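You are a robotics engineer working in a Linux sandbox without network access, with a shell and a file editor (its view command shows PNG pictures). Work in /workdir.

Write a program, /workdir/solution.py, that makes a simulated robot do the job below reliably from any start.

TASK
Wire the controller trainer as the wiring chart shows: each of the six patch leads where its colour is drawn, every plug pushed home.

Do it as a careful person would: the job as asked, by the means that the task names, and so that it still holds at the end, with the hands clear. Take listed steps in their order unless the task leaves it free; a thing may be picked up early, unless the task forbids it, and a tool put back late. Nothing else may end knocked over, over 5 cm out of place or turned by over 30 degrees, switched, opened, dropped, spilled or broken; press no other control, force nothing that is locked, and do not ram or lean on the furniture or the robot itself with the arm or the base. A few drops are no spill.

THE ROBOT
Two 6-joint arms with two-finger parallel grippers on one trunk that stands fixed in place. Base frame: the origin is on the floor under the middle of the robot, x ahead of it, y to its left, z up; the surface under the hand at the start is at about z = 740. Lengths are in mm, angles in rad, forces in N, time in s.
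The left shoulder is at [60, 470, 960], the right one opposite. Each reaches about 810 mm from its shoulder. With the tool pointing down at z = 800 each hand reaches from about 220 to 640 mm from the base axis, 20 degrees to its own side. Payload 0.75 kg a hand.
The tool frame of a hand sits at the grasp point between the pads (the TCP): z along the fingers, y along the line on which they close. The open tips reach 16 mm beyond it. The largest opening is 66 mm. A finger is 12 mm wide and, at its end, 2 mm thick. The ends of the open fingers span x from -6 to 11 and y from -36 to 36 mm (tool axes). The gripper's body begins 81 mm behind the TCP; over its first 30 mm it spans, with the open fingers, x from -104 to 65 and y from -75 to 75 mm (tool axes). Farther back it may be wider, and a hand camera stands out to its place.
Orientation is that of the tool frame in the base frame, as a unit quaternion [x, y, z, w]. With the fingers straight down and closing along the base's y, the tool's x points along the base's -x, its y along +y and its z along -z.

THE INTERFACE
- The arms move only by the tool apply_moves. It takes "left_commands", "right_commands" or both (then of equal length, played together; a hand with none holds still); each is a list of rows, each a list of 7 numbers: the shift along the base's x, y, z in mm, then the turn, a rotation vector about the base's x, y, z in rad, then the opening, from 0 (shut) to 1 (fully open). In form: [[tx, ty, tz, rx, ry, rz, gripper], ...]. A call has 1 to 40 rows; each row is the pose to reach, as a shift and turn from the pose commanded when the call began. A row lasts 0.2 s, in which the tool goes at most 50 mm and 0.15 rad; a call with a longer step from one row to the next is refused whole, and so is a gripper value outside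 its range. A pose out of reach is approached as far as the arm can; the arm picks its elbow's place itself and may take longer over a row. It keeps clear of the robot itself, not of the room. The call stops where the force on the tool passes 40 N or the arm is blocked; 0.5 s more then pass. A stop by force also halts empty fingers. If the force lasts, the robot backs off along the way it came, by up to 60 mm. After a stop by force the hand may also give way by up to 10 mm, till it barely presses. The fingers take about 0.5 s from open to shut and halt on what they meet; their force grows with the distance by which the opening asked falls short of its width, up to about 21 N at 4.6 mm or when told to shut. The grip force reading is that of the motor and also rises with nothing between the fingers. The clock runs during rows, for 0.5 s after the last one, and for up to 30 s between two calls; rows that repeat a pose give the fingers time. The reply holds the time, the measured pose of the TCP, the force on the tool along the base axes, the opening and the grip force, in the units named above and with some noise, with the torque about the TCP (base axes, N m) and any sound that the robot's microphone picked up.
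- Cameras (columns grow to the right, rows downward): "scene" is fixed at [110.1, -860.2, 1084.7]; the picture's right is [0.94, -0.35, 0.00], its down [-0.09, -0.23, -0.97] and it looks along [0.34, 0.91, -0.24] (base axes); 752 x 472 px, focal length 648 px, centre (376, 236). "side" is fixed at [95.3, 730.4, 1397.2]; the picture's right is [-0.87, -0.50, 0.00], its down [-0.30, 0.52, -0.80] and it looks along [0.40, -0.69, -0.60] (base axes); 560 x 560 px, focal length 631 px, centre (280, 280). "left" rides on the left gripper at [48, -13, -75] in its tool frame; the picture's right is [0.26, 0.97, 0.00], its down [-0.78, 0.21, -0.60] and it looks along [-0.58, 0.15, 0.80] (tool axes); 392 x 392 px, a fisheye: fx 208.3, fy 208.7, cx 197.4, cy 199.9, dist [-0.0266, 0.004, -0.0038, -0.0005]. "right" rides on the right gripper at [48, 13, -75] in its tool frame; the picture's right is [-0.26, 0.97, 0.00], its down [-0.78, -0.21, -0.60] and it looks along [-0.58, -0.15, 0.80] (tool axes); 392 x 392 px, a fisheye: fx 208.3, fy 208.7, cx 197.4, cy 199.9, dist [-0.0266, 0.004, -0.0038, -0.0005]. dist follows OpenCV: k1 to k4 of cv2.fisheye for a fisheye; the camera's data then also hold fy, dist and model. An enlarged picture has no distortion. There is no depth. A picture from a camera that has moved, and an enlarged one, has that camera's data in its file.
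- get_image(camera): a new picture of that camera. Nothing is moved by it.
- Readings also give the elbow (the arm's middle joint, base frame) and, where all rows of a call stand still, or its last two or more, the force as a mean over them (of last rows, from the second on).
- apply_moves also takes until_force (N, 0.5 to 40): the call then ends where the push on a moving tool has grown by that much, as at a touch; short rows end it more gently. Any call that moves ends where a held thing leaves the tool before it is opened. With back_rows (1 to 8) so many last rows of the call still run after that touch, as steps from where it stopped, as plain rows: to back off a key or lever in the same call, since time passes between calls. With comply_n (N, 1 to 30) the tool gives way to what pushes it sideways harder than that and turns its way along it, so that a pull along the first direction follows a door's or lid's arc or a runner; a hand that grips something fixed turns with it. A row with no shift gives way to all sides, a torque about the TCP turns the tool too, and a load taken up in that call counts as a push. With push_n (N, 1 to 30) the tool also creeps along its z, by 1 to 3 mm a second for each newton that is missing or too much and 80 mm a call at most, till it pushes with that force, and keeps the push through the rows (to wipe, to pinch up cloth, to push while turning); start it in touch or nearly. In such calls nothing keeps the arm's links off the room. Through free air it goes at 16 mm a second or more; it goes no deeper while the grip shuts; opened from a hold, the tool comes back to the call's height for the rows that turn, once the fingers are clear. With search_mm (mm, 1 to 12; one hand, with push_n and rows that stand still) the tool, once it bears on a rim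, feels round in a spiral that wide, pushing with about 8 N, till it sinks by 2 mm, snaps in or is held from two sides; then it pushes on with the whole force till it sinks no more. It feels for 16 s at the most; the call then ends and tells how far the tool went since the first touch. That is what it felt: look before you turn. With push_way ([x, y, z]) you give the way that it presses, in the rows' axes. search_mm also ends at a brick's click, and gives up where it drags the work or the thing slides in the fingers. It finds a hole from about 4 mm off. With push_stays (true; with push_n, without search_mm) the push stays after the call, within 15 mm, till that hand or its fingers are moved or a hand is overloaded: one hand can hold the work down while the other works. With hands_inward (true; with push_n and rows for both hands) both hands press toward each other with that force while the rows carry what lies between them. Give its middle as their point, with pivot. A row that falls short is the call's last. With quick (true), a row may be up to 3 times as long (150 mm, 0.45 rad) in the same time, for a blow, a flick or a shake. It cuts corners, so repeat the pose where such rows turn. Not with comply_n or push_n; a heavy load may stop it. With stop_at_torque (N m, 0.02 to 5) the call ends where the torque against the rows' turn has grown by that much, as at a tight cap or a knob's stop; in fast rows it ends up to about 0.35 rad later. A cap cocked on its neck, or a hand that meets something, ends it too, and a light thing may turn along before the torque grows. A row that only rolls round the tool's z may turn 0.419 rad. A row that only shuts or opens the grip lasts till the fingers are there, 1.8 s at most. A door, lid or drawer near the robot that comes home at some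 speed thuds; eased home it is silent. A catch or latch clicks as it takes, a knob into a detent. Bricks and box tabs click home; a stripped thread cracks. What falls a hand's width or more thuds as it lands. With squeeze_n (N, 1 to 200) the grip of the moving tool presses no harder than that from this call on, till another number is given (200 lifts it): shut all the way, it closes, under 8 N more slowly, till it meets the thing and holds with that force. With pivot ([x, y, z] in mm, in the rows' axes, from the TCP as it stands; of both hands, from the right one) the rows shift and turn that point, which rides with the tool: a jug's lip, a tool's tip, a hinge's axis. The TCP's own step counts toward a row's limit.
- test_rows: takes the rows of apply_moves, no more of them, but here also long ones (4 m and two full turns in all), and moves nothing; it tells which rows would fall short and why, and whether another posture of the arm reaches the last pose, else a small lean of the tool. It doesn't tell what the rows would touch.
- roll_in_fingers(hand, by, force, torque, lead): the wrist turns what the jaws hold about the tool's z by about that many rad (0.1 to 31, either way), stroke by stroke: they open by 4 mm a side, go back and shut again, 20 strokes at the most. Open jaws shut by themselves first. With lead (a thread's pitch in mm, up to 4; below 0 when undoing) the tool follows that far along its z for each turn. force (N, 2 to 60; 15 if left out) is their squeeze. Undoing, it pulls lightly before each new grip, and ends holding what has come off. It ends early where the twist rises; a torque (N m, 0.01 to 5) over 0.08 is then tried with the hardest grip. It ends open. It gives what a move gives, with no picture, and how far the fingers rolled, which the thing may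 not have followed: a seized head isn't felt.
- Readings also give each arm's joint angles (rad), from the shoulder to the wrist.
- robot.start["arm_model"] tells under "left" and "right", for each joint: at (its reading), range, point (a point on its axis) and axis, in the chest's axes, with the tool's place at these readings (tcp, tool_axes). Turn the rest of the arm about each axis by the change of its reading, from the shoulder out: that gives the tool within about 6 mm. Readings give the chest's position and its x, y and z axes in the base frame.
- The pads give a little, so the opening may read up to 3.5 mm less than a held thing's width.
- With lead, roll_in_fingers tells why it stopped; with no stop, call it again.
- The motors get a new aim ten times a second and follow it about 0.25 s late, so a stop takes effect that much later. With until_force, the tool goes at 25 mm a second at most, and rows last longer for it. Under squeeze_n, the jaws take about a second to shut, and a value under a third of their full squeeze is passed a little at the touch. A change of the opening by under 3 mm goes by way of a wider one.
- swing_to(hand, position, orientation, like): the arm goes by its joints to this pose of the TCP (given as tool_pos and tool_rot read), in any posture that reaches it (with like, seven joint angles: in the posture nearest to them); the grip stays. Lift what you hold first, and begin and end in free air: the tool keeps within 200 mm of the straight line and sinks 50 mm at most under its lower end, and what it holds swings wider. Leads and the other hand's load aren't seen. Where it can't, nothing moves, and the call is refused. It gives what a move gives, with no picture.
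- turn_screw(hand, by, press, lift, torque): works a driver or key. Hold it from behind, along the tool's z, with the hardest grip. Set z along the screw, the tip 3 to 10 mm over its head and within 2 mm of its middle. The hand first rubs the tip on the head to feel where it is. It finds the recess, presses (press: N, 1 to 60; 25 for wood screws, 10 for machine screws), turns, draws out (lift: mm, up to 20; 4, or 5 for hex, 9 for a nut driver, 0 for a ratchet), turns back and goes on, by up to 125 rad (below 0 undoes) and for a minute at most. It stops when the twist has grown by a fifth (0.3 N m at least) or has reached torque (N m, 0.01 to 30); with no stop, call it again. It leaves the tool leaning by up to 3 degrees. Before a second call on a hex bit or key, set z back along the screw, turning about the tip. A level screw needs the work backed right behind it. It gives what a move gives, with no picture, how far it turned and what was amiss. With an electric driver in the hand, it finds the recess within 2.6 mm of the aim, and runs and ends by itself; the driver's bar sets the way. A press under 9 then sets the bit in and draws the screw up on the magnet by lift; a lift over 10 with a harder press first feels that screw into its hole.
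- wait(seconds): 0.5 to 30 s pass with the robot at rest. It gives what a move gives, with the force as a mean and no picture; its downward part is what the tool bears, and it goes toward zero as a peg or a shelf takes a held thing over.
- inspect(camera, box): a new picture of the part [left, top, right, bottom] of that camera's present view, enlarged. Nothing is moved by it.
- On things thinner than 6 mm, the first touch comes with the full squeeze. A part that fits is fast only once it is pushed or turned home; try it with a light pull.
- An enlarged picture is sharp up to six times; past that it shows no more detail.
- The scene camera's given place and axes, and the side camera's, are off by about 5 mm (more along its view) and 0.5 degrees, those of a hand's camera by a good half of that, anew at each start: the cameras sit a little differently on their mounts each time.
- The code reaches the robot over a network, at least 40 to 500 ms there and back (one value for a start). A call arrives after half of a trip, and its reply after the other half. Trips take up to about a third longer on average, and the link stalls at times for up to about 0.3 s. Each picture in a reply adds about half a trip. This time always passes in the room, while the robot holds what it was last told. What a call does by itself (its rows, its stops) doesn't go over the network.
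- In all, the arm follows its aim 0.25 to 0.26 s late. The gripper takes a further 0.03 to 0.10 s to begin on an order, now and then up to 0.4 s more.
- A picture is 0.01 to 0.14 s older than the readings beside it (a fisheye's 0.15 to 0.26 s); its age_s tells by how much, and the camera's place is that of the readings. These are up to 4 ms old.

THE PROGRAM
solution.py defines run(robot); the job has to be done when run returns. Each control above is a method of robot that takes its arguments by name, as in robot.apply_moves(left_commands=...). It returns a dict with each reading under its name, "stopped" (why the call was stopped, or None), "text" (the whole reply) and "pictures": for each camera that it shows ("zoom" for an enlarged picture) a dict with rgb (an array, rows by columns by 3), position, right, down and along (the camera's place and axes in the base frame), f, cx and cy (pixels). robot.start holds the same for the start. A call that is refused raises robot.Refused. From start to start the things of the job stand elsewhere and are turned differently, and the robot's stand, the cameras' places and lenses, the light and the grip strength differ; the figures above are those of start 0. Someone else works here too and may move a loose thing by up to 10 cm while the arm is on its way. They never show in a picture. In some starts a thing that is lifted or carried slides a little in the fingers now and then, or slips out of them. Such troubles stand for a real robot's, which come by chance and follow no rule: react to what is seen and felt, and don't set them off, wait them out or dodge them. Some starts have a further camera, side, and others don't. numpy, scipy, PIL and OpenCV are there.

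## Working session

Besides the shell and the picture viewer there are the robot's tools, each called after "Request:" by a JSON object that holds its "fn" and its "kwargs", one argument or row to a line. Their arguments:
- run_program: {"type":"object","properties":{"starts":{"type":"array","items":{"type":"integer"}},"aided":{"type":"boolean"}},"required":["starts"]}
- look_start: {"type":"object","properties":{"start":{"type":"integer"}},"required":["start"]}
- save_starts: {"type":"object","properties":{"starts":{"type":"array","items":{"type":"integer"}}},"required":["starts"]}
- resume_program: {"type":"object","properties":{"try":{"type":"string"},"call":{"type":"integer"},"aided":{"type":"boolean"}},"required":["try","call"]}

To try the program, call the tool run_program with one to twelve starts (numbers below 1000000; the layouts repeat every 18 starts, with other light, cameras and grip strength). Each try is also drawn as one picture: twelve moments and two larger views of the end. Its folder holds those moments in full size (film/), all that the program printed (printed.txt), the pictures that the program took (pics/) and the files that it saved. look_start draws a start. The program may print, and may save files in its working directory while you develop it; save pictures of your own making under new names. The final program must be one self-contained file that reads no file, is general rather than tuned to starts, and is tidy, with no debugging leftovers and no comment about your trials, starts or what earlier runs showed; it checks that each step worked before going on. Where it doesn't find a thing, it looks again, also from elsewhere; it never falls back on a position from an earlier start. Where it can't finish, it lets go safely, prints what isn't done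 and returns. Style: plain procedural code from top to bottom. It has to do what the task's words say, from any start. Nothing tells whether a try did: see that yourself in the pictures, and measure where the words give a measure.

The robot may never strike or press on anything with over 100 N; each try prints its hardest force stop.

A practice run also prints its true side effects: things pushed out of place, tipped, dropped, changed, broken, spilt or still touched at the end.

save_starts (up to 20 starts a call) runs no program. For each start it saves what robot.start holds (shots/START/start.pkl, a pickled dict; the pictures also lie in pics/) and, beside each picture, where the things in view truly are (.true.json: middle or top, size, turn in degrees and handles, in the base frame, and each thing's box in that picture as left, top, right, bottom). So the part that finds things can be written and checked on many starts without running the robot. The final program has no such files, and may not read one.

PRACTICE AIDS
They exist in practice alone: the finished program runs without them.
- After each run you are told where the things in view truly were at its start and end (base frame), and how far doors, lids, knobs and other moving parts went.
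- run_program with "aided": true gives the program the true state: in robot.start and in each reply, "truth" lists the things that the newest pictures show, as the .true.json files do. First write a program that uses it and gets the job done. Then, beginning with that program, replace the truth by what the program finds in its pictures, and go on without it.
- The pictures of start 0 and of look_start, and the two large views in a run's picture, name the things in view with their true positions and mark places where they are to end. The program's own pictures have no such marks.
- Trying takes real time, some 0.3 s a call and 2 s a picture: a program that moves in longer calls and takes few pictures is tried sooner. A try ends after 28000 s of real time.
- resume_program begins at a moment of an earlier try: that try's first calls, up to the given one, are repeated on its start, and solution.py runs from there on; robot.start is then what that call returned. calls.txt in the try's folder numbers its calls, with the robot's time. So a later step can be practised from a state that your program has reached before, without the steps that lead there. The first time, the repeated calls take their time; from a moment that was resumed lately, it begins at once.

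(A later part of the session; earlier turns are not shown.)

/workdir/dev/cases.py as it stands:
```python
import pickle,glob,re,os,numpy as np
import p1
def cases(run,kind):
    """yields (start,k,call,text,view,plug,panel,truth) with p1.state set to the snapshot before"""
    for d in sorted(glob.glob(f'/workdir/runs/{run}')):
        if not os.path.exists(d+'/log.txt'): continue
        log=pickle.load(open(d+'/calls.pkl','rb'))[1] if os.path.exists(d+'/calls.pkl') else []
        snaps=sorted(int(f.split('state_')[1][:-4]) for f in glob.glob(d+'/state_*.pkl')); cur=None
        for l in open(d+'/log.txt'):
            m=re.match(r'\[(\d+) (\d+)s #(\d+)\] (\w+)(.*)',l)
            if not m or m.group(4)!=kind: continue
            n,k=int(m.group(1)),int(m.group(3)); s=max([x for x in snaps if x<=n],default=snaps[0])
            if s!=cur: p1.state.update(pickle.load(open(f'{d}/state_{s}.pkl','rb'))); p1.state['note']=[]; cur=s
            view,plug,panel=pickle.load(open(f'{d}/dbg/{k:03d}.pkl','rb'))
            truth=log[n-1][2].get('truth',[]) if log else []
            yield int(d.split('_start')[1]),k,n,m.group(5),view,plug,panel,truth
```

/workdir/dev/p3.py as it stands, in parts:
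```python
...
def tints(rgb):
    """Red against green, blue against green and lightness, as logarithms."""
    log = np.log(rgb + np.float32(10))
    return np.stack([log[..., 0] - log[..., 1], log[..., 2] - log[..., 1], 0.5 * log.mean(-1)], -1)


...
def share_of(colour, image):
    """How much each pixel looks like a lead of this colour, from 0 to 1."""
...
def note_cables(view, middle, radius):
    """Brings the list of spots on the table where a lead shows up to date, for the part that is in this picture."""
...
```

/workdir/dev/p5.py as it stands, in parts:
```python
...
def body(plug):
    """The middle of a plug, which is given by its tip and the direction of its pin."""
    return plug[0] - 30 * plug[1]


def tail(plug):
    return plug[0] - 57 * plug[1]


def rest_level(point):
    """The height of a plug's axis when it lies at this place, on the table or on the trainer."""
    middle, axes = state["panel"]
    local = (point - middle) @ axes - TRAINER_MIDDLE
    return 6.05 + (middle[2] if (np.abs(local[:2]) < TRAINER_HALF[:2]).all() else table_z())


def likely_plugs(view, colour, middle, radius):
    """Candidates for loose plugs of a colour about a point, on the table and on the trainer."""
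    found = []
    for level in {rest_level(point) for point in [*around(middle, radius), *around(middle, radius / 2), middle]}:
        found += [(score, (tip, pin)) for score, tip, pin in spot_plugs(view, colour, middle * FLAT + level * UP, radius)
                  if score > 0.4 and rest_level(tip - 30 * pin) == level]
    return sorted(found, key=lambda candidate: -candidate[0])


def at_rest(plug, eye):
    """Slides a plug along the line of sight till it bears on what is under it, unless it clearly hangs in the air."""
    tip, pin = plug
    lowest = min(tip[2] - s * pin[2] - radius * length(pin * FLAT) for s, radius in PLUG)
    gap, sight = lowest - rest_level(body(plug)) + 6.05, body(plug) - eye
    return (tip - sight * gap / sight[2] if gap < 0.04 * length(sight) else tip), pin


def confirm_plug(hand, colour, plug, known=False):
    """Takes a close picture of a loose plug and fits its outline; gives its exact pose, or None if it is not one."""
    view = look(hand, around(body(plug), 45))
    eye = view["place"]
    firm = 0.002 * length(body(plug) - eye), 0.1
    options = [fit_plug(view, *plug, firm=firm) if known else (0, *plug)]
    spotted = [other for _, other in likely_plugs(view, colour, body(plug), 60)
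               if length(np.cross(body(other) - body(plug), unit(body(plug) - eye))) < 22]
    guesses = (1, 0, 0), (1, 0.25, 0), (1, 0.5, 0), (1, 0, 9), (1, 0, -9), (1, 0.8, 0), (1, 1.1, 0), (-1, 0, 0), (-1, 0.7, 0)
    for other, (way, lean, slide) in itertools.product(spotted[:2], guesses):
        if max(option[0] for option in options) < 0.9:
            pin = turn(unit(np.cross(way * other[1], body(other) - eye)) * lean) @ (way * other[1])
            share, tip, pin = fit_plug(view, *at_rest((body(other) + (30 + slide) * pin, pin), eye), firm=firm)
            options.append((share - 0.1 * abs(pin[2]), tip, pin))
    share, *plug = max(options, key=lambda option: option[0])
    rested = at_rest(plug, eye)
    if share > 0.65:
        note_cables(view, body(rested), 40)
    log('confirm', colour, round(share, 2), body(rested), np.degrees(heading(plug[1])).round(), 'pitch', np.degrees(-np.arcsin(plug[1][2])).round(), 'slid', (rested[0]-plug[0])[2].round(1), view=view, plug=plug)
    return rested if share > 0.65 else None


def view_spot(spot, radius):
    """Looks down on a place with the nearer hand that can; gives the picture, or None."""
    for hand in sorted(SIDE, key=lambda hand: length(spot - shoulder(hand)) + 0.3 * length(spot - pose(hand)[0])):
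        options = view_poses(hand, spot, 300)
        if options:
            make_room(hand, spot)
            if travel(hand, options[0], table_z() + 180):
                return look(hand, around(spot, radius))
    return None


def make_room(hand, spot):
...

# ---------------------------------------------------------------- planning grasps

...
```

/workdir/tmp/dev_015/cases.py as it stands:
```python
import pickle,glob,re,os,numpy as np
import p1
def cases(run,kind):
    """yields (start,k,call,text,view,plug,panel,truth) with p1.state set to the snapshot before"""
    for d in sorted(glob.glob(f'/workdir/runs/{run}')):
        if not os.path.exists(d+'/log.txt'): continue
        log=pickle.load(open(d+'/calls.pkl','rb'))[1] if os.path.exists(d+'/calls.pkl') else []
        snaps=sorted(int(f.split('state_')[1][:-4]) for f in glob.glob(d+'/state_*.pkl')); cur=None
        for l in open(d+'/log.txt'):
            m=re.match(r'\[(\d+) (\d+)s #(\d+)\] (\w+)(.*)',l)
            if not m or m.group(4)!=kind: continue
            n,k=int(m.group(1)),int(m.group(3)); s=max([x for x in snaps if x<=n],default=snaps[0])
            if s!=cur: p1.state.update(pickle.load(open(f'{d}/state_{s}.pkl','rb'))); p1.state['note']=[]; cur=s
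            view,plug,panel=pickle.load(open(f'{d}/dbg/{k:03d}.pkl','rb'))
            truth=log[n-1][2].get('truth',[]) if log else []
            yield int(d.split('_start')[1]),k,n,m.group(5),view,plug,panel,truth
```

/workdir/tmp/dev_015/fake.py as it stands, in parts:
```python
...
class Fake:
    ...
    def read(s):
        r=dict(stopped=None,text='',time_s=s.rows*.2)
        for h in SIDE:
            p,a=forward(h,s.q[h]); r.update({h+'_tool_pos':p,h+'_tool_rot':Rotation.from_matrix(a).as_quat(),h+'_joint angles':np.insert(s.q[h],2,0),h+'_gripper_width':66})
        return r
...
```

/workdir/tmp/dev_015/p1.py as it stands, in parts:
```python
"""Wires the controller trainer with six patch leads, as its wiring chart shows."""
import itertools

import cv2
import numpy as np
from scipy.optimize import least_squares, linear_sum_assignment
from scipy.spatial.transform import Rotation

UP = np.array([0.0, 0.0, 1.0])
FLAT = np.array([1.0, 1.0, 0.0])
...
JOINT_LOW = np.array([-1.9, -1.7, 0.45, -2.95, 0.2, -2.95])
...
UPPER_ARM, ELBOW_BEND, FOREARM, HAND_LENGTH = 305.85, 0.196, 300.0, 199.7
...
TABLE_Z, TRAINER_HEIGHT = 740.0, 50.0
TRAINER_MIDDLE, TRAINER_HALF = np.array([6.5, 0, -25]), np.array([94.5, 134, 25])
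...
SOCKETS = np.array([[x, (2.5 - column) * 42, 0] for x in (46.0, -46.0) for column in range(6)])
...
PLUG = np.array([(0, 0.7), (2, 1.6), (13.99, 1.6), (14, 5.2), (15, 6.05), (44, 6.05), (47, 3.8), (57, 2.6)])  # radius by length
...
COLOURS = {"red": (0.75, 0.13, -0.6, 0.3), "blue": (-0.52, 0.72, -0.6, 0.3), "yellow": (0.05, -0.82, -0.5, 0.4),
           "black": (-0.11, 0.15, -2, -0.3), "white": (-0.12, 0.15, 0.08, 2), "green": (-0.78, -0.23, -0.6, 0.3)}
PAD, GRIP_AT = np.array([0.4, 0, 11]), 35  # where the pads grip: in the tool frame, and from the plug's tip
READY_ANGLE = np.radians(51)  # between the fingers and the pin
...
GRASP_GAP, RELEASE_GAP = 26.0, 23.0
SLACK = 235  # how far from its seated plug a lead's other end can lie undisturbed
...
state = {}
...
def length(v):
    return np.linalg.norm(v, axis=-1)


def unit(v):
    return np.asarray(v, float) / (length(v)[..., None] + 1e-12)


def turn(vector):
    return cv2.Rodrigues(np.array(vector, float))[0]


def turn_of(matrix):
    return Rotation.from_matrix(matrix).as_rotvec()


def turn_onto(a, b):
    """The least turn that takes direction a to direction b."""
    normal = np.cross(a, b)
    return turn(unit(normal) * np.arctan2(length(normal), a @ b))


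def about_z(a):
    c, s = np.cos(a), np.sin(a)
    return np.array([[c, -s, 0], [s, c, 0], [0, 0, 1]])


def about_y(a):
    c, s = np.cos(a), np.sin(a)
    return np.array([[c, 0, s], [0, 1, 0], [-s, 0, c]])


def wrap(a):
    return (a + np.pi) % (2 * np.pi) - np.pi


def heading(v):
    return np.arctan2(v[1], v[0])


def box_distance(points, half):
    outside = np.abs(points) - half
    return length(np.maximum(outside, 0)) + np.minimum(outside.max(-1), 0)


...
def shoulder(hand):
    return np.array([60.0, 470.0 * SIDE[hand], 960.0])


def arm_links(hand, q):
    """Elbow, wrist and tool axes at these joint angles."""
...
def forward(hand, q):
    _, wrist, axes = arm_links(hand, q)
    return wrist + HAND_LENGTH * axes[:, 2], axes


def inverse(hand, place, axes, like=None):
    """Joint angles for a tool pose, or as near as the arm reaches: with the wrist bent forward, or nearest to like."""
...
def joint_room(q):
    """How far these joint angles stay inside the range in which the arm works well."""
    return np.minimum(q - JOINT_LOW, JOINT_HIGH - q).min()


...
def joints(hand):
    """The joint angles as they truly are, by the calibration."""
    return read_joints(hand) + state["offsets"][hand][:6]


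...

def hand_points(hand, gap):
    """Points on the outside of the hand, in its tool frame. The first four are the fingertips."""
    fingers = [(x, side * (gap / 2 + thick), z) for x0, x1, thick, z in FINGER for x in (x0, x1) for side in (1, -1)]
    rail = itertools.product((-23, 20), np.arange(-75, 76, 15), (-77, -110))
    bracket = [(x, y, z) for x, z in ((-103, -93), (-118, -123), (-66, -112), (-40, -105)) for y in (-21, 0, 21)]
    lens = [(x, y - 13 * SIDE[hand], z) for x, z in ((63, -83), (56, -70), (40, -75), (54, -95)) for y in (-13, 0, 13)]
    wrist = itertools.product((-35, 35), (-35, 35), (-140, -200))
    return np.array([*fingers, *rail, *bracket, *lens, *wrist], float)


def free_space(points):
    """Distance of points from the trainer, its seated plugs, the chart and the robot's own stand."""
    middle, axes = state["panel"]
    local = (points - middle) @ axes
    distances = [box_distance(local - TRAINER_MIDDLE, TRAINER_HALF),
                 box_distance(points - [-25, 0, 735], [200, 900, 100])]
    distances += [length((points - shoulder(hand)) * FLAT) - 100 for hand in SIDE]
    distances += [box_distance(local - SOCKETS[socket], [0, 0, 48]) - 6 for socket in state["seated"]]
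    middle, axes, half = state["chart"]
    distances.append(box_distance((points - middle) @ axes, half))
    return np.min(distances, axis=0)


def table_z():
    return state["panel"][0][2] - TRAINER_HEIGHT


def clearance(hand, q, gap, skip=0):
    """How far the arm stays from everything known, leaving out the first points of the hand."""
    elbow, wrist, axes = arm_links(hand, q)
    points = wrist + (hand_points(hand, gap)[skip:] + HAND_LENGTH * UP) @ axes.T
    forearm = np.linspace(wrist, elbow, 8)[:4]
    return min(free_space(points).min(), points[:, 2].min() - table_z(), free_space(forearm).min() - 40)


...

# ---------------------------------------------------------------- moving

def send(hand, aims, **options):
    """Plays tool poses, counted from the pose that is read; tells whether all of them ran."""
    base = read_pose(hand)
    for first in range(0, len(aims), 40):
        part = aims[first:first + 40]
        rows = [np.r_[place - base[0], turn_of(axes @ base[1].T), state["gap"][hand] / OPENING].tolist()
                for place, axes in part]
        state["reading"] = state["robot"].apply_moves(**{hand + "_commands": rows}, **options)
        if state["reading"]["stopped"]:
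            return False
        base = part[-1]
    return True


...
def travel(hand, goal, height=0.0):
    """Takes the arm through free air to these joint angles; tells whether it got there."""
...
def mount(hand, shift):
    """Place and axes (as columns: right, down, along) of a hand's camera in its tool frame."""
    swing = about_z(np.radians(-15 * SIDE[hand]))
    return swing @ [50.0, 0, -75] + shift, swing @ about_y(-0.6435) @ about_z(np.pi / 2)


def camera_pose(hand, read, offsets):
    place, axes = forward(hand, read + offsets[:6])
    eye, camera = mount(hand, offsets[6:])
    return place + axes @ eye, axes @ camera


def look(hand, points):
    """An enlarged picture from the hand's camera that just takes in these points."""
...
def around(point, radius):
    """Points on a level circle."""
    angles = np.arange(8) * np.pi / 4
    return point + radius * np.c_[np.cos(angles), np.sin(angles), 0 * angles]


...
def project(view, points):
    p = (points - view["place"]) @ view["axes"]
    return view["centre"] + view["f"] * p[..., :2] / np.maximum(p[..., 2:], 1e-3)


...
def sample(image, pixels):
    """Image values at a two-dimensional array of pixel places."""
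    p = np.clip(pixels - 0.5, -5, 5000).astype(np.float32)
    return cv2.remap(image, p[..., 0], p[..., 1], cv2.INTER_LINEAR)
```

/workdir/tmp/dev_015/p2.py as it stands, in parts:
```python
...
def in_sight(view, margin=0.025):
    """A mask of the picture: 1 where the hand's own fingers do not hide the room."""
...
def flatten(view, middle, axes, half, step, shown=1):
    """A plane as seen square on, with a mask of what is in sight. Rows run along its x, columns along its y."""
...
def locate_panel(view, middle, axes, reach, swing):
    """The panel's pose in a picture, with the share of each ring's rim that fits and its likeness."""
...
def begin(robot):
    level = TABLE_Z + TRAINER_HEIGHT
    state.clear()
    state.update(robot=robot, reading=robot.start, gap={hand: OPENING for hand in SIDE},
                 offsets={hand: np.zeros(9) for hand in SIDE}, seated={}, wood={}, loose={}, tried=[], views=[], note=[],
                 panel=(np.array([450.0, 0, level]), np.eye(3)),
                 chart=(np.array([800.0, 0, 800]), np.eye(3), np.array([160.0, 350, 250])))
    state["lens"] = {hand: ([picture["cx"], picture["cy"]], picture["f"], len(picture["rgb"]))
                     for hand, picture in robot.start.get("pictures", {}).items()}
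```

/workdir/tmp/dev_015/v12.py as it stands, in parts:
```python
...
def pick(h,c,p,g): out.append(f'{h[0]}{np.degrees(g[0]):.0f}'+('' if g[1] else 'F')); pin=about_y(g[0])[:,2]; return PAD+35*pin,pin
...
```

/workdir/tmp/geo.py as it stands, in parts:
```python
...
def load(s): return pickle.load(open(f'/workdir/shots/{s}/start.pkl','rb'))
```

```bash
cd /workdir/dev; cat > m10.py <<'E'
import pickle,glob,collections
for f in sorted(glob.glob('/workdir/runs/015*/calls.pkl')):
    log=pickle.load(open(f,'rb'))[1]
    T=[r['truth'] for n,kw,r in log if r.get('truth')]
    last={}
    for tr in T[-12:]:
        for t in tr:
            if 'plug' in t['name'] and t['tilt']<20 and t['centre'][2]>795: last[t['name'][:3],round(t['centre'][0]/30),round(t['centre'][1]/30)]=t['centre'][2]
    print(f.split('/')[-2],[(k[0],v) for k,v in last.items()],collections.Counter(r.get('heard') for n,kw,r in log))
log=pickle.load(open('/workdir/runs/015_start14/calls.pkl','rb'))[1]
for i in range(278,300):
    n,kw,r=log[i]; print(i+1,n,r.get('heard'),str(r.get('stopped'))[:50],[(t['name'][:3],t['centre'][2]) for t in r.get('truth',[]) if 'plug' in t['name'] and t['centre'][2]>795])
E
python m10.py | cut -c1-260
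```

```text
015_start0 [('bla', 808.0), ('yel', 805.0)] Counter({None: 2307, 'snap': 1, 'thud, thud': 1})
015_start1 [('red', 805.0), ('red', 805.0), ('blu', 805.0), ('blu', 805.0), ('bla', 805.0), ('bla', 805.0), ('yel', 806.0), ('yel', 805.0), ('gre', 805.0)] Counter({None: 1337, 'snap': 11})
015_start11 [('blu', 805.0), ('blu', 805.0), ('bla', 805.0), ('bla', 805.0), ('yel', 805.0), ('yel', 806.0), ('gre', 805.0), ('gre', 805.0)] Counter({None: 962, 'snap': 10})
015_start14 [('red', 805.0), ('blu', 805.0), ('bla', 805.0), ('bla', 805.0), ('yel', 805.0), ('yel', 805.0), ('gre', 805.0)] Counter({None: 1080, 'snap': 8, 'pop': 1, 'thud': 1})
015_start15 [('red', 806.0), ('red', 805.0), ('blu', 805.0), ('blu', 805.0), ('bla', 805.0), ('bla', 805.0), ('yel', 805.0), ('yel', 806.0), ('gre', 805.0), ('gre', 805.0)] Counter({None: 881, 'snap': 12, 'thud': 1})
015_start2 [('yel', 806.0), ('yel', 805.0)] Counter({None: 1798, 'snap': 2})
015_start4 [('yel', 805.0), ('yel', 805.0)] Counter({None: 1635, 'snap': 2, 'thud, thud': 1})
015_start7 [('red', 806.0), ('red', 805.0), ('blu', 805.0), ('yel', 805.0)] Counter({None: 1754, 'snap': 4})
279 apply_moves None None [('red', 796.0), ('blu', 805.0), ('bla', 805.0), ('bla', 805.0), ('yel', 805.0), ('yel', 805.0)]
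280 inspect None None [('red', 796.0), ('blu', 805.0), ('bla', 805.0), ('bla', 805.0), ('yel', 805.0), ('yel', 805.0)]
281 apply_moves None stopped in row 9 (right hand): the arm was blocked [('red', 796.0), ('blu', 805.0), ('blu', 826.0), ('bla', 805.0), ('bla', 805.0), ('yel', 805.0), ('yel', 805.0)]
282 apply_moves pop None [('red', 796.0), ('blu', 805.0), ('blu', 893.0), ('bla', 805.0), ('bla', 805.0), ('yel', 805.0), ('yel', 805.0)]
283 apply_moves None None [('red', 796.0), ('blu', 805.0), ('blu', 868.0), ('bla', 805.0), ('bla', 805.0), ('yel', 805.0), ('yel', 805.0)]
284 inspect None None [('red', 796.0), ('blu', 805.0), ('blu', 868.0), ('bla', 805.0), ('bla', 805.0), ('yel', 805.0), ('yel', 805.0)]
285 inspect None None [('red', 796.0), ('blu', 805.0), ('blu', 868.0), ('bla', 805.0), ('bla', 805.0), ('yel', 805.0), ('yel', 805.0)]
286 apply_moves None None [('red', 796.0), ('blu', 805.0), ('blu', 839.0), ('bla', 805.0), ('bla', 805.0), ('yel', 805.0), ('yel', 805.0)]
287 inspect None None [('red', 796.0), ('blu', 805.0), ('blu', 839.0), ('bla', 805.0), ('bla', 805.0), ('yel', 805.0), ('yel', 805.0)]
288 inspect None None [('red', 796.0), ('blu', 805.0), ('blu', 839.0), ('bla', 805.0), ('bla', 805.0), ('yel', 805.0), ('yel', 805.0)]
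289 apply_moves None None [('red', 796.0), ('blu', 805.0), ('blu', 826.0), ('bla', 805.0), ('bla', 805.0), ('yel', 805.0), ('yel', 805.0)]
290 inspect None None [('red', 796.0), ('blu', 805.0), ('blu', 826.0), ('bla', 805.0), ('bla', 805.0), ('yel', 805.0), ('yel', 805.0)]
291 inspect None None [('red', 796.0), ('blu', 805.0), ('blu', 826.0), ('bla', 805.0), ('bla', 805.0), ('yel', 805.0), ('yel', 805.0)]
292 apply_moves None stopped in row 3 (right hand): it sank and bears a [('red', 796.0), ('blu', 805.0), ('blu', 800.0), ('bla', 805.0), ('bla', 805.0), ('yel', 805.0), ('yel', 805.0)]
293 inspect None None [('red', 796.0), ('blu', 805.0), ('blu', 800.0), ('bla', 805.0), ('bla', 805.0), ('yel', 805.0), ('yel', 805.0)]
294 inspect None None [('red', 796.0), ('blu', 805.0), ('blu', 800.0), ('bla', 805.0), ('bla', 805.0), ('yel', 805.0), ('yel', 805.0)]
295 inspect None None [('red', 796.0), ('blu', 805.0), ('blu', 800.0), ('bla', 805.0), ('bla', 805.0), ('yel', 805.0), ('yel', 805.0)]
296 apply_moves None None [('red', 796.0), ('blu', 805.0), ('blu', 851.0), ('bla', 805.0), ('bla', 805.0), ('yel', 805.0), ('yel', 805.0)]
297 inspect None None [('red', 796.0), ('blu', 805.0), ('blu', 851.0), ('bla', 805.0), ('bla', 805.0), ('yel', 805.0), ('yel', 805.0)]
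298 apply_moves None None [('red', 796.0), ('blu', 805.0), ('blu', 897.0), ('bla', 805.0), ('bla', 805.0), ('yel', 805.0), ('yel', 805.0)]
299 apply_moves None None [('red', 796.0), ('blu', 805.0), ('blu', 864.0), ('bla', 805.0), ('bla', 805.0), ('yel', 805.0), ('yel', 805.0)]
300 inspect None None [('red', 796.0), ('blu', 805.0), ('blu', 864.0), ('bla', 805.0), ('bla', 805.0), ('yel', 805.0), ('yel', 805.0)]
```

```bash
cd /workdir/dev; cat > m9.py <<'E'
from p6 import *
from cases import cases
np.set_printoptions(precision=1,suppress=True,linewidth=200)
R={}
for s,k,n,text,view,plug,panel,truth in cases('015_*','final'):
    m,a,sh,al=locate_panel(view,*state['panel'],40,0.12); out=[]
    image,mask=flatten(view,m,a,(90,130),2); ref=np.median(tints(image)[mask>0],axis=0)-[*COLOURS['white'][:2],0]
    T=tints(cv2.GaussianBlur(view['rgb'].astype(np.float32),(0,0),1)); M=in_sight(view)
    for c,socks in state['wiring'].items():
      for so in socks:
        px=project(view,m+a@SOCKETS[so]+np.array([[0,6,14,22]]).T*UP)[None]
        if sample(M,px).min()<1: continue
        t=sample(T,px)[0]-ref
        if c=='white': t[:,2]+=.3
        v=share_of(c,t)
        R.setdefault((c,so in state['seated']),[]).append((round(float(np.sort(v)[1]),1),round(float(sh[so]),1),round(float(t[0,2]),1),round(float(t[3,2]),1)))
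for k,v in sorted(R.items()):
    v=np.array(v); print(k,len(v),'share pct',np.percentile(v[:,0],[5,25,50,75,95,100]),'ring',np.percentile(v[:,1],[5,25,50,75,95,100]),'l0',np.percentile(v[:,2],[5,50,95]),'l22',np.percentile(v[:,3],[5,50,95]),'flag',((v[:,0]<.15)&(v[:,1]>.75)).mean().round(2))
E
python m9.py | cut -c1-330
```

```text
('black', False) 25 share pct [0.  0.  0.  0.  0.8 1. ] ring [0.6 0.8 0.9 1.  1.  1. ] l0 [-0.7 -0.5 -0.2] l22 [-0.6  0.1  0.2] flag 0.8
('black', True) 32 share pct [0.  0.  0.6 0.9 1.  1. ] ring [0.2 0.4 0.6 0.7 0.8 0.8] l0 [-0.9 -0.6 -0.2] l22 [-0.7 -0.7 -0.3] flag 0.0
('blue', False) 29 share pct [0.  0.1 0.2 0.2 0.2 0.2] ring [0.5 0.8 0.9 1.  1.  1. ] l0 [-0.7 -0.5 -0.2] l22 [0.  0.1 0.2] flag 0.34
('blue', True) 22 share pct [0.  0.3 0.6 0.7 0.8 1. ] ring [0.3 0.4 0.6 0.8 0.8 0.8] l0 [-0.7 -0.6 -0.1] l22 [-0.5 -0.4 -0.3] flag 0.09
('green', False) 30 share pct [0.  0.  0.  0.  0.1 0.1] ring [0.4 0.6 0.8 1.  1.  1. ] l0 [-0.8 -0.5 -0. ] l22 [-0.5  0.1  0.2] flag 0.6
('green', True) 21 share pct [0.  0.  0.8 0.9 0.9 0.9] ring [0.2 0.3 0.5 0.7 0.8 0.8] l0 [-0.8 -0.5 -0.1] l22 [-0.5 -0.5  0. ] flag 0.0
('red', False) 20 share pct [0. 0. 0. 0. 0. 0.] ring [0.6 0.7 0.9 1.  1.  1. ] l0 [-0.8 -0.5 -0.3] l22 [-0.3  0.1  0.1] flag 0.65
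('red', True) 19 share pct [0.  0.3 0.8 0.8 0.9 0.9] ring [0.4 0.6 0.7 0.8 0.8 0.8] l0 [-0.7 -0.6 -0.4] l22 [-0.6 -0.5 -0.4] flag 0.0
('white', False) 21 share pct [0.  0.  0.  0.3 0.7 0.8] ring [0.6 0.7 0.9 1.  1.  1. ] l0 [-0.5 -0.2  0. ] l22 [0.  0.4 0.4] flag 0.38
('white', True) 22 share pct [0.  0.  0.3 0.7 0.8 0.9] ring [0.3 0.5 0.7 0.7 0.8 0.8] l0 [-0.1  0.   0.3] l22 [0.1 0.3 0.3] flag 0.0
('yellow', False) 13 share pct [0.  0.  0.  0.  0.8 0.9] ring [0.6 0.9 1.  1.  1.  1. ] l0 [-0.6 -0.5 -0.4] l22 [-0.5  0.2  0.2] flag 0.77
('yellow', True) 43 share pct [0.  0.7 0.8 0.9 1.  1. ] ring [0.3 0.5 0.7 0.8 0.8 0.8] l0 [-0.6 -0.4 -0.3] l22 [-0.4 -0.3 -0.2] flag 0.0
```

```bash
cd /workdir/dev; python - <<'E'
# ---------------- p1
s=open('p1.py').read()
old=s[s.index('def clearance('):s.index('# ---------------------------------------------------------------- moving')]
new='''def arm_points(hand, q, gap):
    """Points on the hand and along the forearm at these joint angles."""
    elbow, wrist, axes = arm_links(hand, q)
    return wrist + (hand_points(hand, gap) + HAND_LENGTH * UP) @ axes.T, np.linspace(wrist, elbow, 8)[:4]


def clearance(hand, q, gap, skip=0):
    """How far the arm stays from everything known, leaving out the first points of the hand."""
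    points, forearm = arm_points(hand, q, gap)
    return min(free_space(points[skip:]).min(), points[skip:, 2].min() - table_z(), free_space(forearm).min() - 40)


def among_arches(hand, q, gap):
    """How deep the hand reaches into the room where the cables of seated plugs may arch."""
    middle, axes = state["panel"]
    local = (arm_points(hand, q, gap)[0] - middle) @ axes
    return max([0] + [55 - box_distance(local - SOCKETS[socket], [0, 0, 75]).min() for socket in state["seated"]])


def plan_path(hand, goal, gap, height=0.0):
    """Joint angles that lead up to a clear height, across and down to the goal; None if there are none."""
    start = joints(hand)
    (p0, a0), (p1, a1) = forward(hand, start), forward(hand, goal)
    untilted = [turn_onto(a[:, 2], -UP) @ a for a in (a0, a1)]
    spin = wrap(heading(untilted[1][:, 0]) - heading(untilted[0][:, 0]))
    room = min(0, joint_room(start), joint_room(goal)) - 0.06
    needed = min(25, clearance(hand, start, gap) - 2, clearance(hand, goal, gap) - 2)
    brush = max(among_arches(hand, start, gap), among_arches(hand, goal, gap)) + 5
    routes = (0, 0), (0, 70), (50, 0), (0, 130), (110, 0)
    for depth, (rise, bow), dip, lap in itertools.product((brush, np.inf), routes, (0, 0.6, 2.5), (0, -np.sign(spin))):
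        top = max(height, min(p0[2], p1[2])) + rise
        q0, q1 = p0 + UP * max(0, top - p0[2]), p1 + UP * max(0, top - p1[2])
        angle = spin + 2 * np.pi * lap
        steps = int(max((length(q1 - q0) + bow) / 30, abs(angle) / 0.12, length(a1[:, 2] - a0[:, 2]) / 0.1)) + 2
        poses = [(p, a0) for p in np.linspace(p0, q0, int((q0[2] - p0[2]) / 25) + 2)[1:]]
        for t in np.linspace(0, 1, steps)[1:]:
            way = unit((1 - t) * a0[:, 2] + t * a1[:, 2] - dip * np.sin(np.pi * t) * UP)
            poses.append((q0 + t * (q1 - q0) - [bow * np.sin(np.pi * t), 0, 0],
                          turn_onto(-UP, way) @ about_z(t * angle) @ untilted[0]))
        poses += [(p, a1) for p in np.linspace(q1, p1, int((q1[2] - p1[2]) / 25) + 2)[1:]]
        path = [start]
        for place, axes in poses:
            q = inverse(hand, place, axes, path[-1])
            if (joint_room(np.r_[q[:2], max(q[2], 1), q[3:]]) < room or clearance(hand, q, gap) < needed
                    or among_arches(hand, q, gap) > depth):
                break
            if q[2] < JOINT_LOW[2] + room:
                reach = UPPER_ARM + FOREARM - 7
                wrist = place - HAND_LENGTH * axes[:, 2] - shoulder(hand)
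                q = inverse(hand, place - unit(wrist) * (length(wrist) - reach), axes, path[-1])
            path.append(q)
        else:
            if np.abs(path[-1] - goal).max() < 0.3:
                return np.array(path[1:-1] + [goal])
    return None


'''
s=s.replace(old,new)
s=s.replace('import itertools\n','import functools\nimport itertools\n')
s=s.replace('def hand_points(hand, gap):','@functools.cache\ndef hand_points(hand, gap):')
s=s.replace('''        if state["reading"]["stopped"]:
            return False
''','''        if state["reading"]["stopped"]:
            state["stirred"] |= not options
            return False
''')
old=s[s.index('def free_space'):s.index('def table_z')]
new='''def free_space(points):
    """Distance of points from the trainer, its seated plugs, the chart and the robot's own stand."""
    middle, axes = state["panel"]
    local = (points - middle) @ axes
    plugs = box_distance(local - SOCKETS[list(state["seated"]), None], [0, 0, 48]) - 6
    shoulders = [length((points - shoulder(hand)) * FLAT) - 100 for hand in SIDE]
    middle, axes, half = state["chart"]
    return np.min([box_distance(local - TRAINER_MIDDLE, TRAINER_HALF), *plugs, box_distance((points - middle) @ axes, half),
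                   box_distance(points - [-25, 0, 735], [200, 900, 100]), *shoulders], axis=0)


'''
s=s.replace(old,new)
s=s.replace('''    return np.linalg.norm(v, axis=-1)''','''    return np.sqrt(np.square(v).sum(-1))''')
open('p1.py','w').write(s)

# ---------------- p2
s=open('p2.py').read()
s=s.replace("seated={}, wood={}, loose={}, tried=[], views=[], note=[],","seated={}, wood={}, loose={}, tried=[], failed=[],\n                 cables=np.zeros((1, 3)), stirred=False, unsure=set(), views=[], note=[],")
open('p2.py','w').write(s)

# ---------------- p5
s=open('p5.py').read()
old=s[s.index('def rest_level'):s.index('def likely_plugs')]
new='''def over_trainer(points, margin):
    middle, axes = state["panel"]
    return (np.abs((points - middle) @ axes - TRAINER_MIDDLE) < TRAINER_HALF + margin)[..., :2].all(-1)


def rest_level(points):
    """The height of a plug's axis when it lies at a place, on the table or on the trainer."""
    return table_z() + 6.05 + TRAINER_HEIGHT * over_trainer(points, -3)


'''
s=s.replace(old,new)
old=s[s.index('def at_rest'):s.index('def confirm_plug')]
new='''def at_rest(plug, eye):
    """Slides a plug along the line of sight till it bears on what is under it, unless it clearly hangs in the air."""
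    tip, pin = plug
    points, sight = tip - PLUG[:, :1] * pin, body(plug) - eye
    gap = (points[:, 2] - PLUG[:, 1] * length(pin * FLAT) - rest_level(points) + 6.05).min()
    return (tip - sight * gap / sight[2] if gap < 0.04 * length(sight) else tip), pin


'''
s=s.replace(old,new)
s=s.replace('''            if travel(hand, options[0], table_z() + 180):
                return look(hand, around(spot, radius))
''','''            if travel(hand, options[0], table_z() + 180):
                view = look(hand, around(spot, radius))
                note_cables(view, spot, radius)
                return view
''')
s=s[:s.index('# ---------------------------------------------------------------- planning grasps')]+'''def check_trainer(offset):
    """Looks at the trainer again, in case it has shifted, and strikes off plugs whose sockets show empty."""
    for reach, swing in ((30, 0.12), (130, 0.44), (130, 0.44)):
        view = view_spot(state["panel"][0] + offset, 130 + reach)
        offset = -offset
        if not view:
            continue
        middle, axes, shares, alike = locate_panel(view, *state["panel"], reach + 10, swing)
        log('tracked', middle - state['panel'][0], np.degrees(turn_of(axes @ state['panel'][1].T)), shares.sum().round(1), round(alike, 2), view=view, panel=(middle, axes))
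        if alike > 0.38 and shares.sum() > 3 and axes[2, 2] > 0.995:
            sight = middle - view["place"]
            state["panel"] = middle + sight * (state["panel"][0] - middle)[2] / sight[2], about_z(heading(axes[:, 0]))
            state["stirred"] = False
            image, mask = flatten(view, middle + 8 * UP, axes, (90, 130), 1)
            for socket, share in socket_shares(tints(image), mask, state["seated"]).items():
                if shares[socket] > 0.88 and share < 0.2:
                    log('doubt', socket, share)
                    del state["seated"][socket]
            return True
    return False


def socket_shares(image, mask, colours):
    """How much the middles of some sockets show the colours given for them, in a flattened picture of the panel."""
    image = image - np.median(image[mask > 0], axis=0) + [*COLOURS["white"][:2], 0]
    return {socket: share_of(colour, image[int(x) + 88:int(x) + 93, int(y) + 128:int(y) + 133] + [0, 0, 0.3 * (colour == "white")]).mean()
            for socket, colour in colours.items() for x, y, _ in [SOCKETS[socket]]}


# ---------------------------------------------------------------- planning grasps

class Grasp(NamedTuple):
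    angle: float  # from the fingers to the pin
    flip: float  # the turn about the fingers
    roll: float = 0  # about the plug
    skew: float = 0  # by which the closing fingers swing the plug
    shift: float = 0  # by which they push it sideways


def grasp_gap(grasp):
    """Rolled fingers open less, so that the lower one does not keep the other from the plug."""
    return GRASP_GAP - 20 * abs(grasp.roll)


def swung(plug, skew, shift=0):
    """A lying plug after it has swung about the place where it is gripped, and slid sideways."""
    pin = about_z(skew) @ plug[1]
    return plug[0] + GRIP_AT * (pin - plug[1]) + shift * about_z(heading(pin))[:, 1], pin


def grasp_pose(plug, grasp):
    """The tool pose that holds a loose plug; the fingertips go down to what it lies on, unless it stands well up."""
    tip, pin = swung(plug, grasp.skew, grasp.shift)
    axes = (about_z(heading(pin)) @ about_y(-np.arcsin(pin[2])) @ turn([grasp.roll, 0, 0])
            @ about_y(np.pi / 2 + grasp.angle) @ about_z(grasp.flip))
    place = tip - GRIP_AT * pin - axes @ PAD
    return place * FLAT + UP * max(floor_height(plug, axes, grasp_gap(grasp)), place[2] - 5), axes


def floor_height(plug, axes, gap):
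    """The tool's height when the open fingertips touch what a plug lies on."""
    return rest_level(plug[0] - GRIP_AT * plug[1]) - 6.05 - (hand_points("left", gap)[:4] @ axes[2]).min()


def way_out(hand, place, axes, gap):
    """The direction in which the open hand comes to a grasp and leaves it, or None: along the fingers if there is room."""
    points = place + hand_points(hand, gap)[8:] @ axes.T
    needed = min(free_space(points).min(), 12) - 1
    for way in (-axes[:, 2], unit(UP - axes[:, 2]), UP):
        if (way[2] > 0.5 and joint_room(inverse(hand, place + 60 * way, axes)) > 0.02
                and free_space(np.vstack([points + back * way for back in (20, 40, 65)])).min() > needed):
            return way
    return None


def pinches(plug, place, axes):
    """How many of the fingers would sweep a cable in, as they close on a plug that lies on the table."""
    frame = about_z(heading(plug[1]))
    along, across = ((state["cables"][:, :2] - (plug[0] - GRIP_AT * plug[1])[:2]) @ frame[:2, :2]).T
    own = state["cables"][:, 2] == list(COLOURS).index(state["colour"])
    beside = across[(np.abs(along) < 10) & (np.abs(across) < 16) & (np.abs(across) > np.where(own, 12, 6))]
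    tips = hand_points("left", 12)[:4] @ axes.T
    return sum((side * beside > 0).sum() > 4 and place[2] + tips[side * tips @ frame[:, 1] > 0, 2].min(initial=99) < table_z() + 5
               for side in (1, -1))


def grasp_cost(hand, plug, grasp, margin=1.0):
    """How awkward a grasp is; infinite where the arm can't do it."""
    (place, axes), gap = grasp_pose(plug, grasp), grasp_gap(grasp)
    q = inverse(hand, place, axes)
    if joint_room(q) < 0.06 * margin:
        return np.inf
    free = clearance(hand, q, gap, skip=8)
    if free > 0 and not over_trainer(plug[0] - GRIP_AT * plug[1], -3):
        free = min(free, free_space(place + hand_points(hand, gap)[:8] @ axes.T).min() + 3)
    if free < 5 * margin or way_out(hand, place, axes, gap) is None:
        return np.inf
    end_on = abs(unit(place + axes @ mount(hand, 0)[0] - body(plug)) @ plug[1]) > 0.75
    return (bending(grasp) + 4 * max(0, 0.25 - joint_room(q)) + max(0, 20 - free) / 10 + end_on
            + among_arches(hand, q, gap) / 15 + 4 * pinches(plug, place, axes))


def bending(grasp):
    """The cost of a grasp's being other than square."""
    return 3 * abs(grasp.roll) + 12 * grasp.roll ** 2 + 3 * abs(grasp.skew) + abs(grasp.shift) / 4


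def best_grasp(hand, plug, angle, flip, margin=1.0):
    """The best grasp at this angle and turn of the fingers, with its cost. One that has failed here costs more."""
    best = np.inf, None
    near_wall = over_trainer(body(plug), 30)
    grasps = [Grasp(angle, flip, *rest) for rest in itertools.product(
        (0, -0.15, 0.15, -0.3, 0.3), (0, -0.17, 0.17, -0.33, 0.33), (0, -3.5, 3.5, -7, 7) if near_wall else (0,))]
    if joint_room(inverse(hand, *grasp_pose(plug, grasps[0]))) > -0.5:
        for grasp in sorted(grasps, key=bending):
            if bending(grasp) < best[0]:
                best = min(best, (grasp_cost(hand, plug, grasp, margin), grasp), key=lambda option: option[0])
    failures = sum(other == hand and failed.flip == flip and abs(failed.angle - angle) < 0.4 and length(spot - body(plug)) < 20
                   for other, failed, spot in state["failed"])
    return best[0] + 2.5 * failures, best[1]


def socket_place(socket):
    middle, axes = state["panel"]
    return middle + axes @ SOCKETS[socket]


def upright_pose(held, point, bearing):
    """The tool pose that puts a held plug's tip at a point, pin down, with the fingers pointing along a bearing."""
    axes = turn_onto(held[1], -UP)
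    axes = about_z(bearing - heading(axes[:, 2])) @ axes
    return point - axes @ held[0], axes


def best_bearing(hand, socket, held, margin=1.0, shunned=()):
    """The best direction from which a hand plugs into a socket, with its cost."""
    point, options = socket_place(socket), [(np.inf, 0)]
    taken = np.reshape([socket_place(other) for other in state["seated"]], (-1, 3))
    for bearing in np.arange(-2.4, 2.41, 0.08):
        low, high = (inverse(hand, *upright_pose(held, point + height * UP, bearing)) for height in (-14, 70))
        room = min(joint_room(low), joint_room(high))
        if room > 0.05 * margin:
            eye = camera_pose(hand, low, np.r_[np.zeros(6), state["offsets"][hand][6:]])[0]
            free = clearance(hand, low, RELEASE_GAP, skip=8)
            hidden = free_space(np.linspace(eye, point + 20 * UP, 12)[1:-2]).min() < 6
            if free > 4 * margin:
                cables = np.maximum(0, 1 - length((taken - eye) * FLAT) / 120).sum()
                cost = 4 * max(0, 0.35 - room) + max(0, 18 - free) / 5 + hidden + 0.2 * abs(low[3]) + 1.5 * cables
                options.append((cost + sum(max(0, 1 - 3 * abs(bearing - other)) for other in shunned), bearing))
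    return min(options)


def socket_costs(socket):
    """For each hand and each angle of the grasp, how awkward it is to plug into a socket."""
    return {(hand, angle): best_bearing(hand, socket, (PAD + GRIP_AT * pin, pin))[0] + 4 * abs(angle - READY_ANGLE)
            for hand in SIDE for angle in READY_ANGLES for pin in [about_y(angle)[:, 2]]}


def plan_direct(plug, costs):
    """The cost, the hand and the grasp to take a plug straight to the socket whose costs are given."""
    best = np.inf, None, None
    for (hand, angle), socket_cost in sorted(costs.items(), key=lambda item: item[1]):
        if socket_cost < best[0]:
            cost, grasp = best_grasp(hand, plug, angle, np.pi)
            best = min(best, (cost + socket_cost, hand, grasp), key=lambda option: option[0])
    return best


def plan_picks(plug):
    """All ways to pick a plug up: their costs, hands and grasps."""
    for margin in (1, 0.2):
        picks = [(*best_grasp(hand, plug, angle, flip, margin), hand) for hand in SIDE for flip in (0, np.pi)
                 for angle in np.radians([50, 65, 90, 115, 130])]
        if min(pick[0] for pick in picks) < 8:
            break
    return [(cost, hand, grasp) for cost, grasp, hand in picks if grasp]


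def staging_places():
    """Plug poses on the table before and beside the trainer."""
    middle, axes = state["panel"]
    spots = [(x, y) for x in (-130, -150, -170) for y in range(-240, 241, 40)]
    spots += [(x, side * y) for x in (-90, -50, -10, 30, 70) for y in (185, 210, 235, 260) for side in (1, -1)]
    return [(middle + axes @ [x, y, 6.05 - TRAINER_HEIGHT] + 30 * pin, pin)
            for x, y in spots for pin in (about_z(angle)[:, 0] for angle in np.arange(-5, 6) * 0.35)]


def drag_cost(place, partner):
    """How badly a plug that is laid at a place drags its loose partner, draws the cable over the trainer or crowds it."""
    apart = length((tail(place) - tail(partner)) * FLAT)
    return (max(0, apart - 260) / 30 + 3 * over_trainer(np.linspace(tail(place), tail(partner), 12), 5).any()
            + max(0, 90 - length(body(place) - body(partner))) / 15)


def plan_move(plug, picks, costs, anchor, partner):
    """The cost, the hand, the grasp and the place to lay a plug down, so that it can be plugged in from there.

    Its tail is to stay near the anchor, which is the lead's first socket, and clear of the other leads.
    """
    takers = {hand: min((cost, angle) for (other, angle), cost in costs.items() if other == hand and angle > READY_ANGLE - 0.1)
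              for hand in SIDE}
    cables = KDTree(state["cables"][state["cables"][:, 2] != list(COLOURS).index(state["colour"]), :2])
    places = []
    for place in staging_places():
        strain = length((tail(place) - anchor) * FLAT) - SLACK
        room = free_space(np.array([place[0], place[0] - 75 * place[1]])).min()
        if room < 15 or strain > 25:
            continue
        crowd = max(0, 36 - cables.query([place[0][:2], body(place)[:2], tail(place)[:2]], 5)[0][:, -1].min()) / 9
        edge = max(0, -(body(place) - state["panel"][0]) @ state["panel"][1][:, 0] - 150) / 25
        outward = unit((tail(place) - anchor) * FLAT)
        spring = 0.25 * np.cross(place[1], outward)[2]
        ready = min([9] + [cost + grasp_cost(hand, swung(place, spring), Grasp(angle, np.pi))
                           for hand, (cost, angle) in takers.items() if cost < np.inf])
        tried = sum(max(0, 2 - length(place[0] - other[0]) / 30) for other in state["tried"])
        places.append((ready + crowd + edge + tried + (drag_cost(place, partner) if partner else 0)
                       + max(0, strain + 25) / 15 + max(0, 45 - room) / 20
                       + abs(wrap(heading(place[1]) - heading(plug[1]))) / 2 + (1 - place[1] @ outward) / 3, place))
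    best = np.inf, None, None, None
    for cost, place in sorted(places, key=lambda option: option[0]):
        for pick_cost, hand, grasp in picks:
            if cost + pick_cost < best[0]:
                total = cost + pick_cost + grasp_cost(hand, place, Grasp(*grasp[:3]))
                best = min(best, (total, hand, grasp, place), key=lambda option: option[0])
    return best
'''
open('p5.py','w').write(s)
s=open('p1.py').read()
s=s.replace('import itertools\n','import itertools\nfrom typing import NamedTuple\n').replace('from scipy.spatial.transform import','from scipy.spatial import KDTree\nfrom scipy.spatial.transform import')
open('p1.py','w').write(s)
E
grep -h "\] socket" ../runs/015_start15/log.txt | cut -c1-100 | head -24
```

```text
[78 236s #6] socket 1.0 3.3 [-0.7 -0.1 -1.5] [ 0.5 -0.6  0.1]
[81 239s #8] socket 1.0 3.1 [-0.9 -0.3 -1.7] [ 0.4 -0.8  0.1]
[84 242s #10] socket 0.97 3.2 [-1.  -0.4 -1.6] [ 0.4 -0.7 -0.1]
[113 310s #17] socket 1.0 6.6 [-0.7 -0.7 -1.5] [ 0.7 -0.5  0.1]
[116 313s #19] socket 1.0 5.8 [-0.6 -1.  -1.7] [ 0.6 -0.6  0.2]
[119 316s #21] socket 1.0 5.5 [-0.8 -0.8 -1.6] [ 0.7 -0.6  0.1]
[148 382s #29] socket 1.0 4.4 [ 0.2 -1.5 -2.2] [0.7 0.9 0.2]
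[151 385s #31] socket 1.0 2.7 [ 0.3 -2.  -2.4] [0.7 1.  0.2]
[154 388s #33] socket 1.0 3.2 [ 0.3 -2.  -2.3] [0.7 1.  0.2]
[164 402s #37] socket 0.78 3.0 [-0.2 -1.2 -1.7] [0.7 0.7 0.3]
[167 405s #39] socket 1.0 3.1 [-0.  -1.6 -2.4] [0.6 0.6 0.3]
[170 408s #41] socket 1.0 3.1 [ 0.  -1.9 -2.3] [0.8 0.6 0.2]
[232 539s #54] socket 1.0 5.2 [ 0.3 -0.3 -1.1] [-0.2  0.3  0. ]
[235 542s #56] socket 1.0 4.7 [ 0.2 -0.1 -1.1] [-0.3  0.2  0. ]
[238 544s #58] socket 0.97 4.8 [ 0.4  0.4 -1.1] [-0.1  0.2  0. ]
[286 642s #70] socket 1.0 5.5 [-0.3  1.  -0.5] [-0.2 -0.1  0.3]
[289 644s #72] socket 1.0 3.6 [-0.3  0.9 -1.1] [-0.3  0.   0.1]
[292 647s #74] socket 0.97 3.6 [-0.2  1.1 -0.8] [-0.2  0.1  0.1]
[324 706s #83] socket 1.0 6.2 [-0.2 -0.5 -1.9] [ 0.5 -0.7  0.1]
[327 710s #85] socket 1.0 5.7 [-0.7 -0.7 -1.8] [ 0.7 -0.6  0.3]
[330 712s #87] socket 0.97 5.2 [-0.7 -0.9 -1.8] [ 0.6 -0.6  0.2]
[340 730s #91] socket 1.0 6.9 [-0.2 -0.4 -1.6] [ 0.4 -0.7  0.2]
[343 733s #93] socket 0.97 5.7 [-0.4 -0.3 -1.8] [ 0.4 -0.6  0.2]
[346 736s #95] socket 0.91 5.2 [-0.5 -0.2 -1.9] [ 0.4 -0.7  0.1]
```

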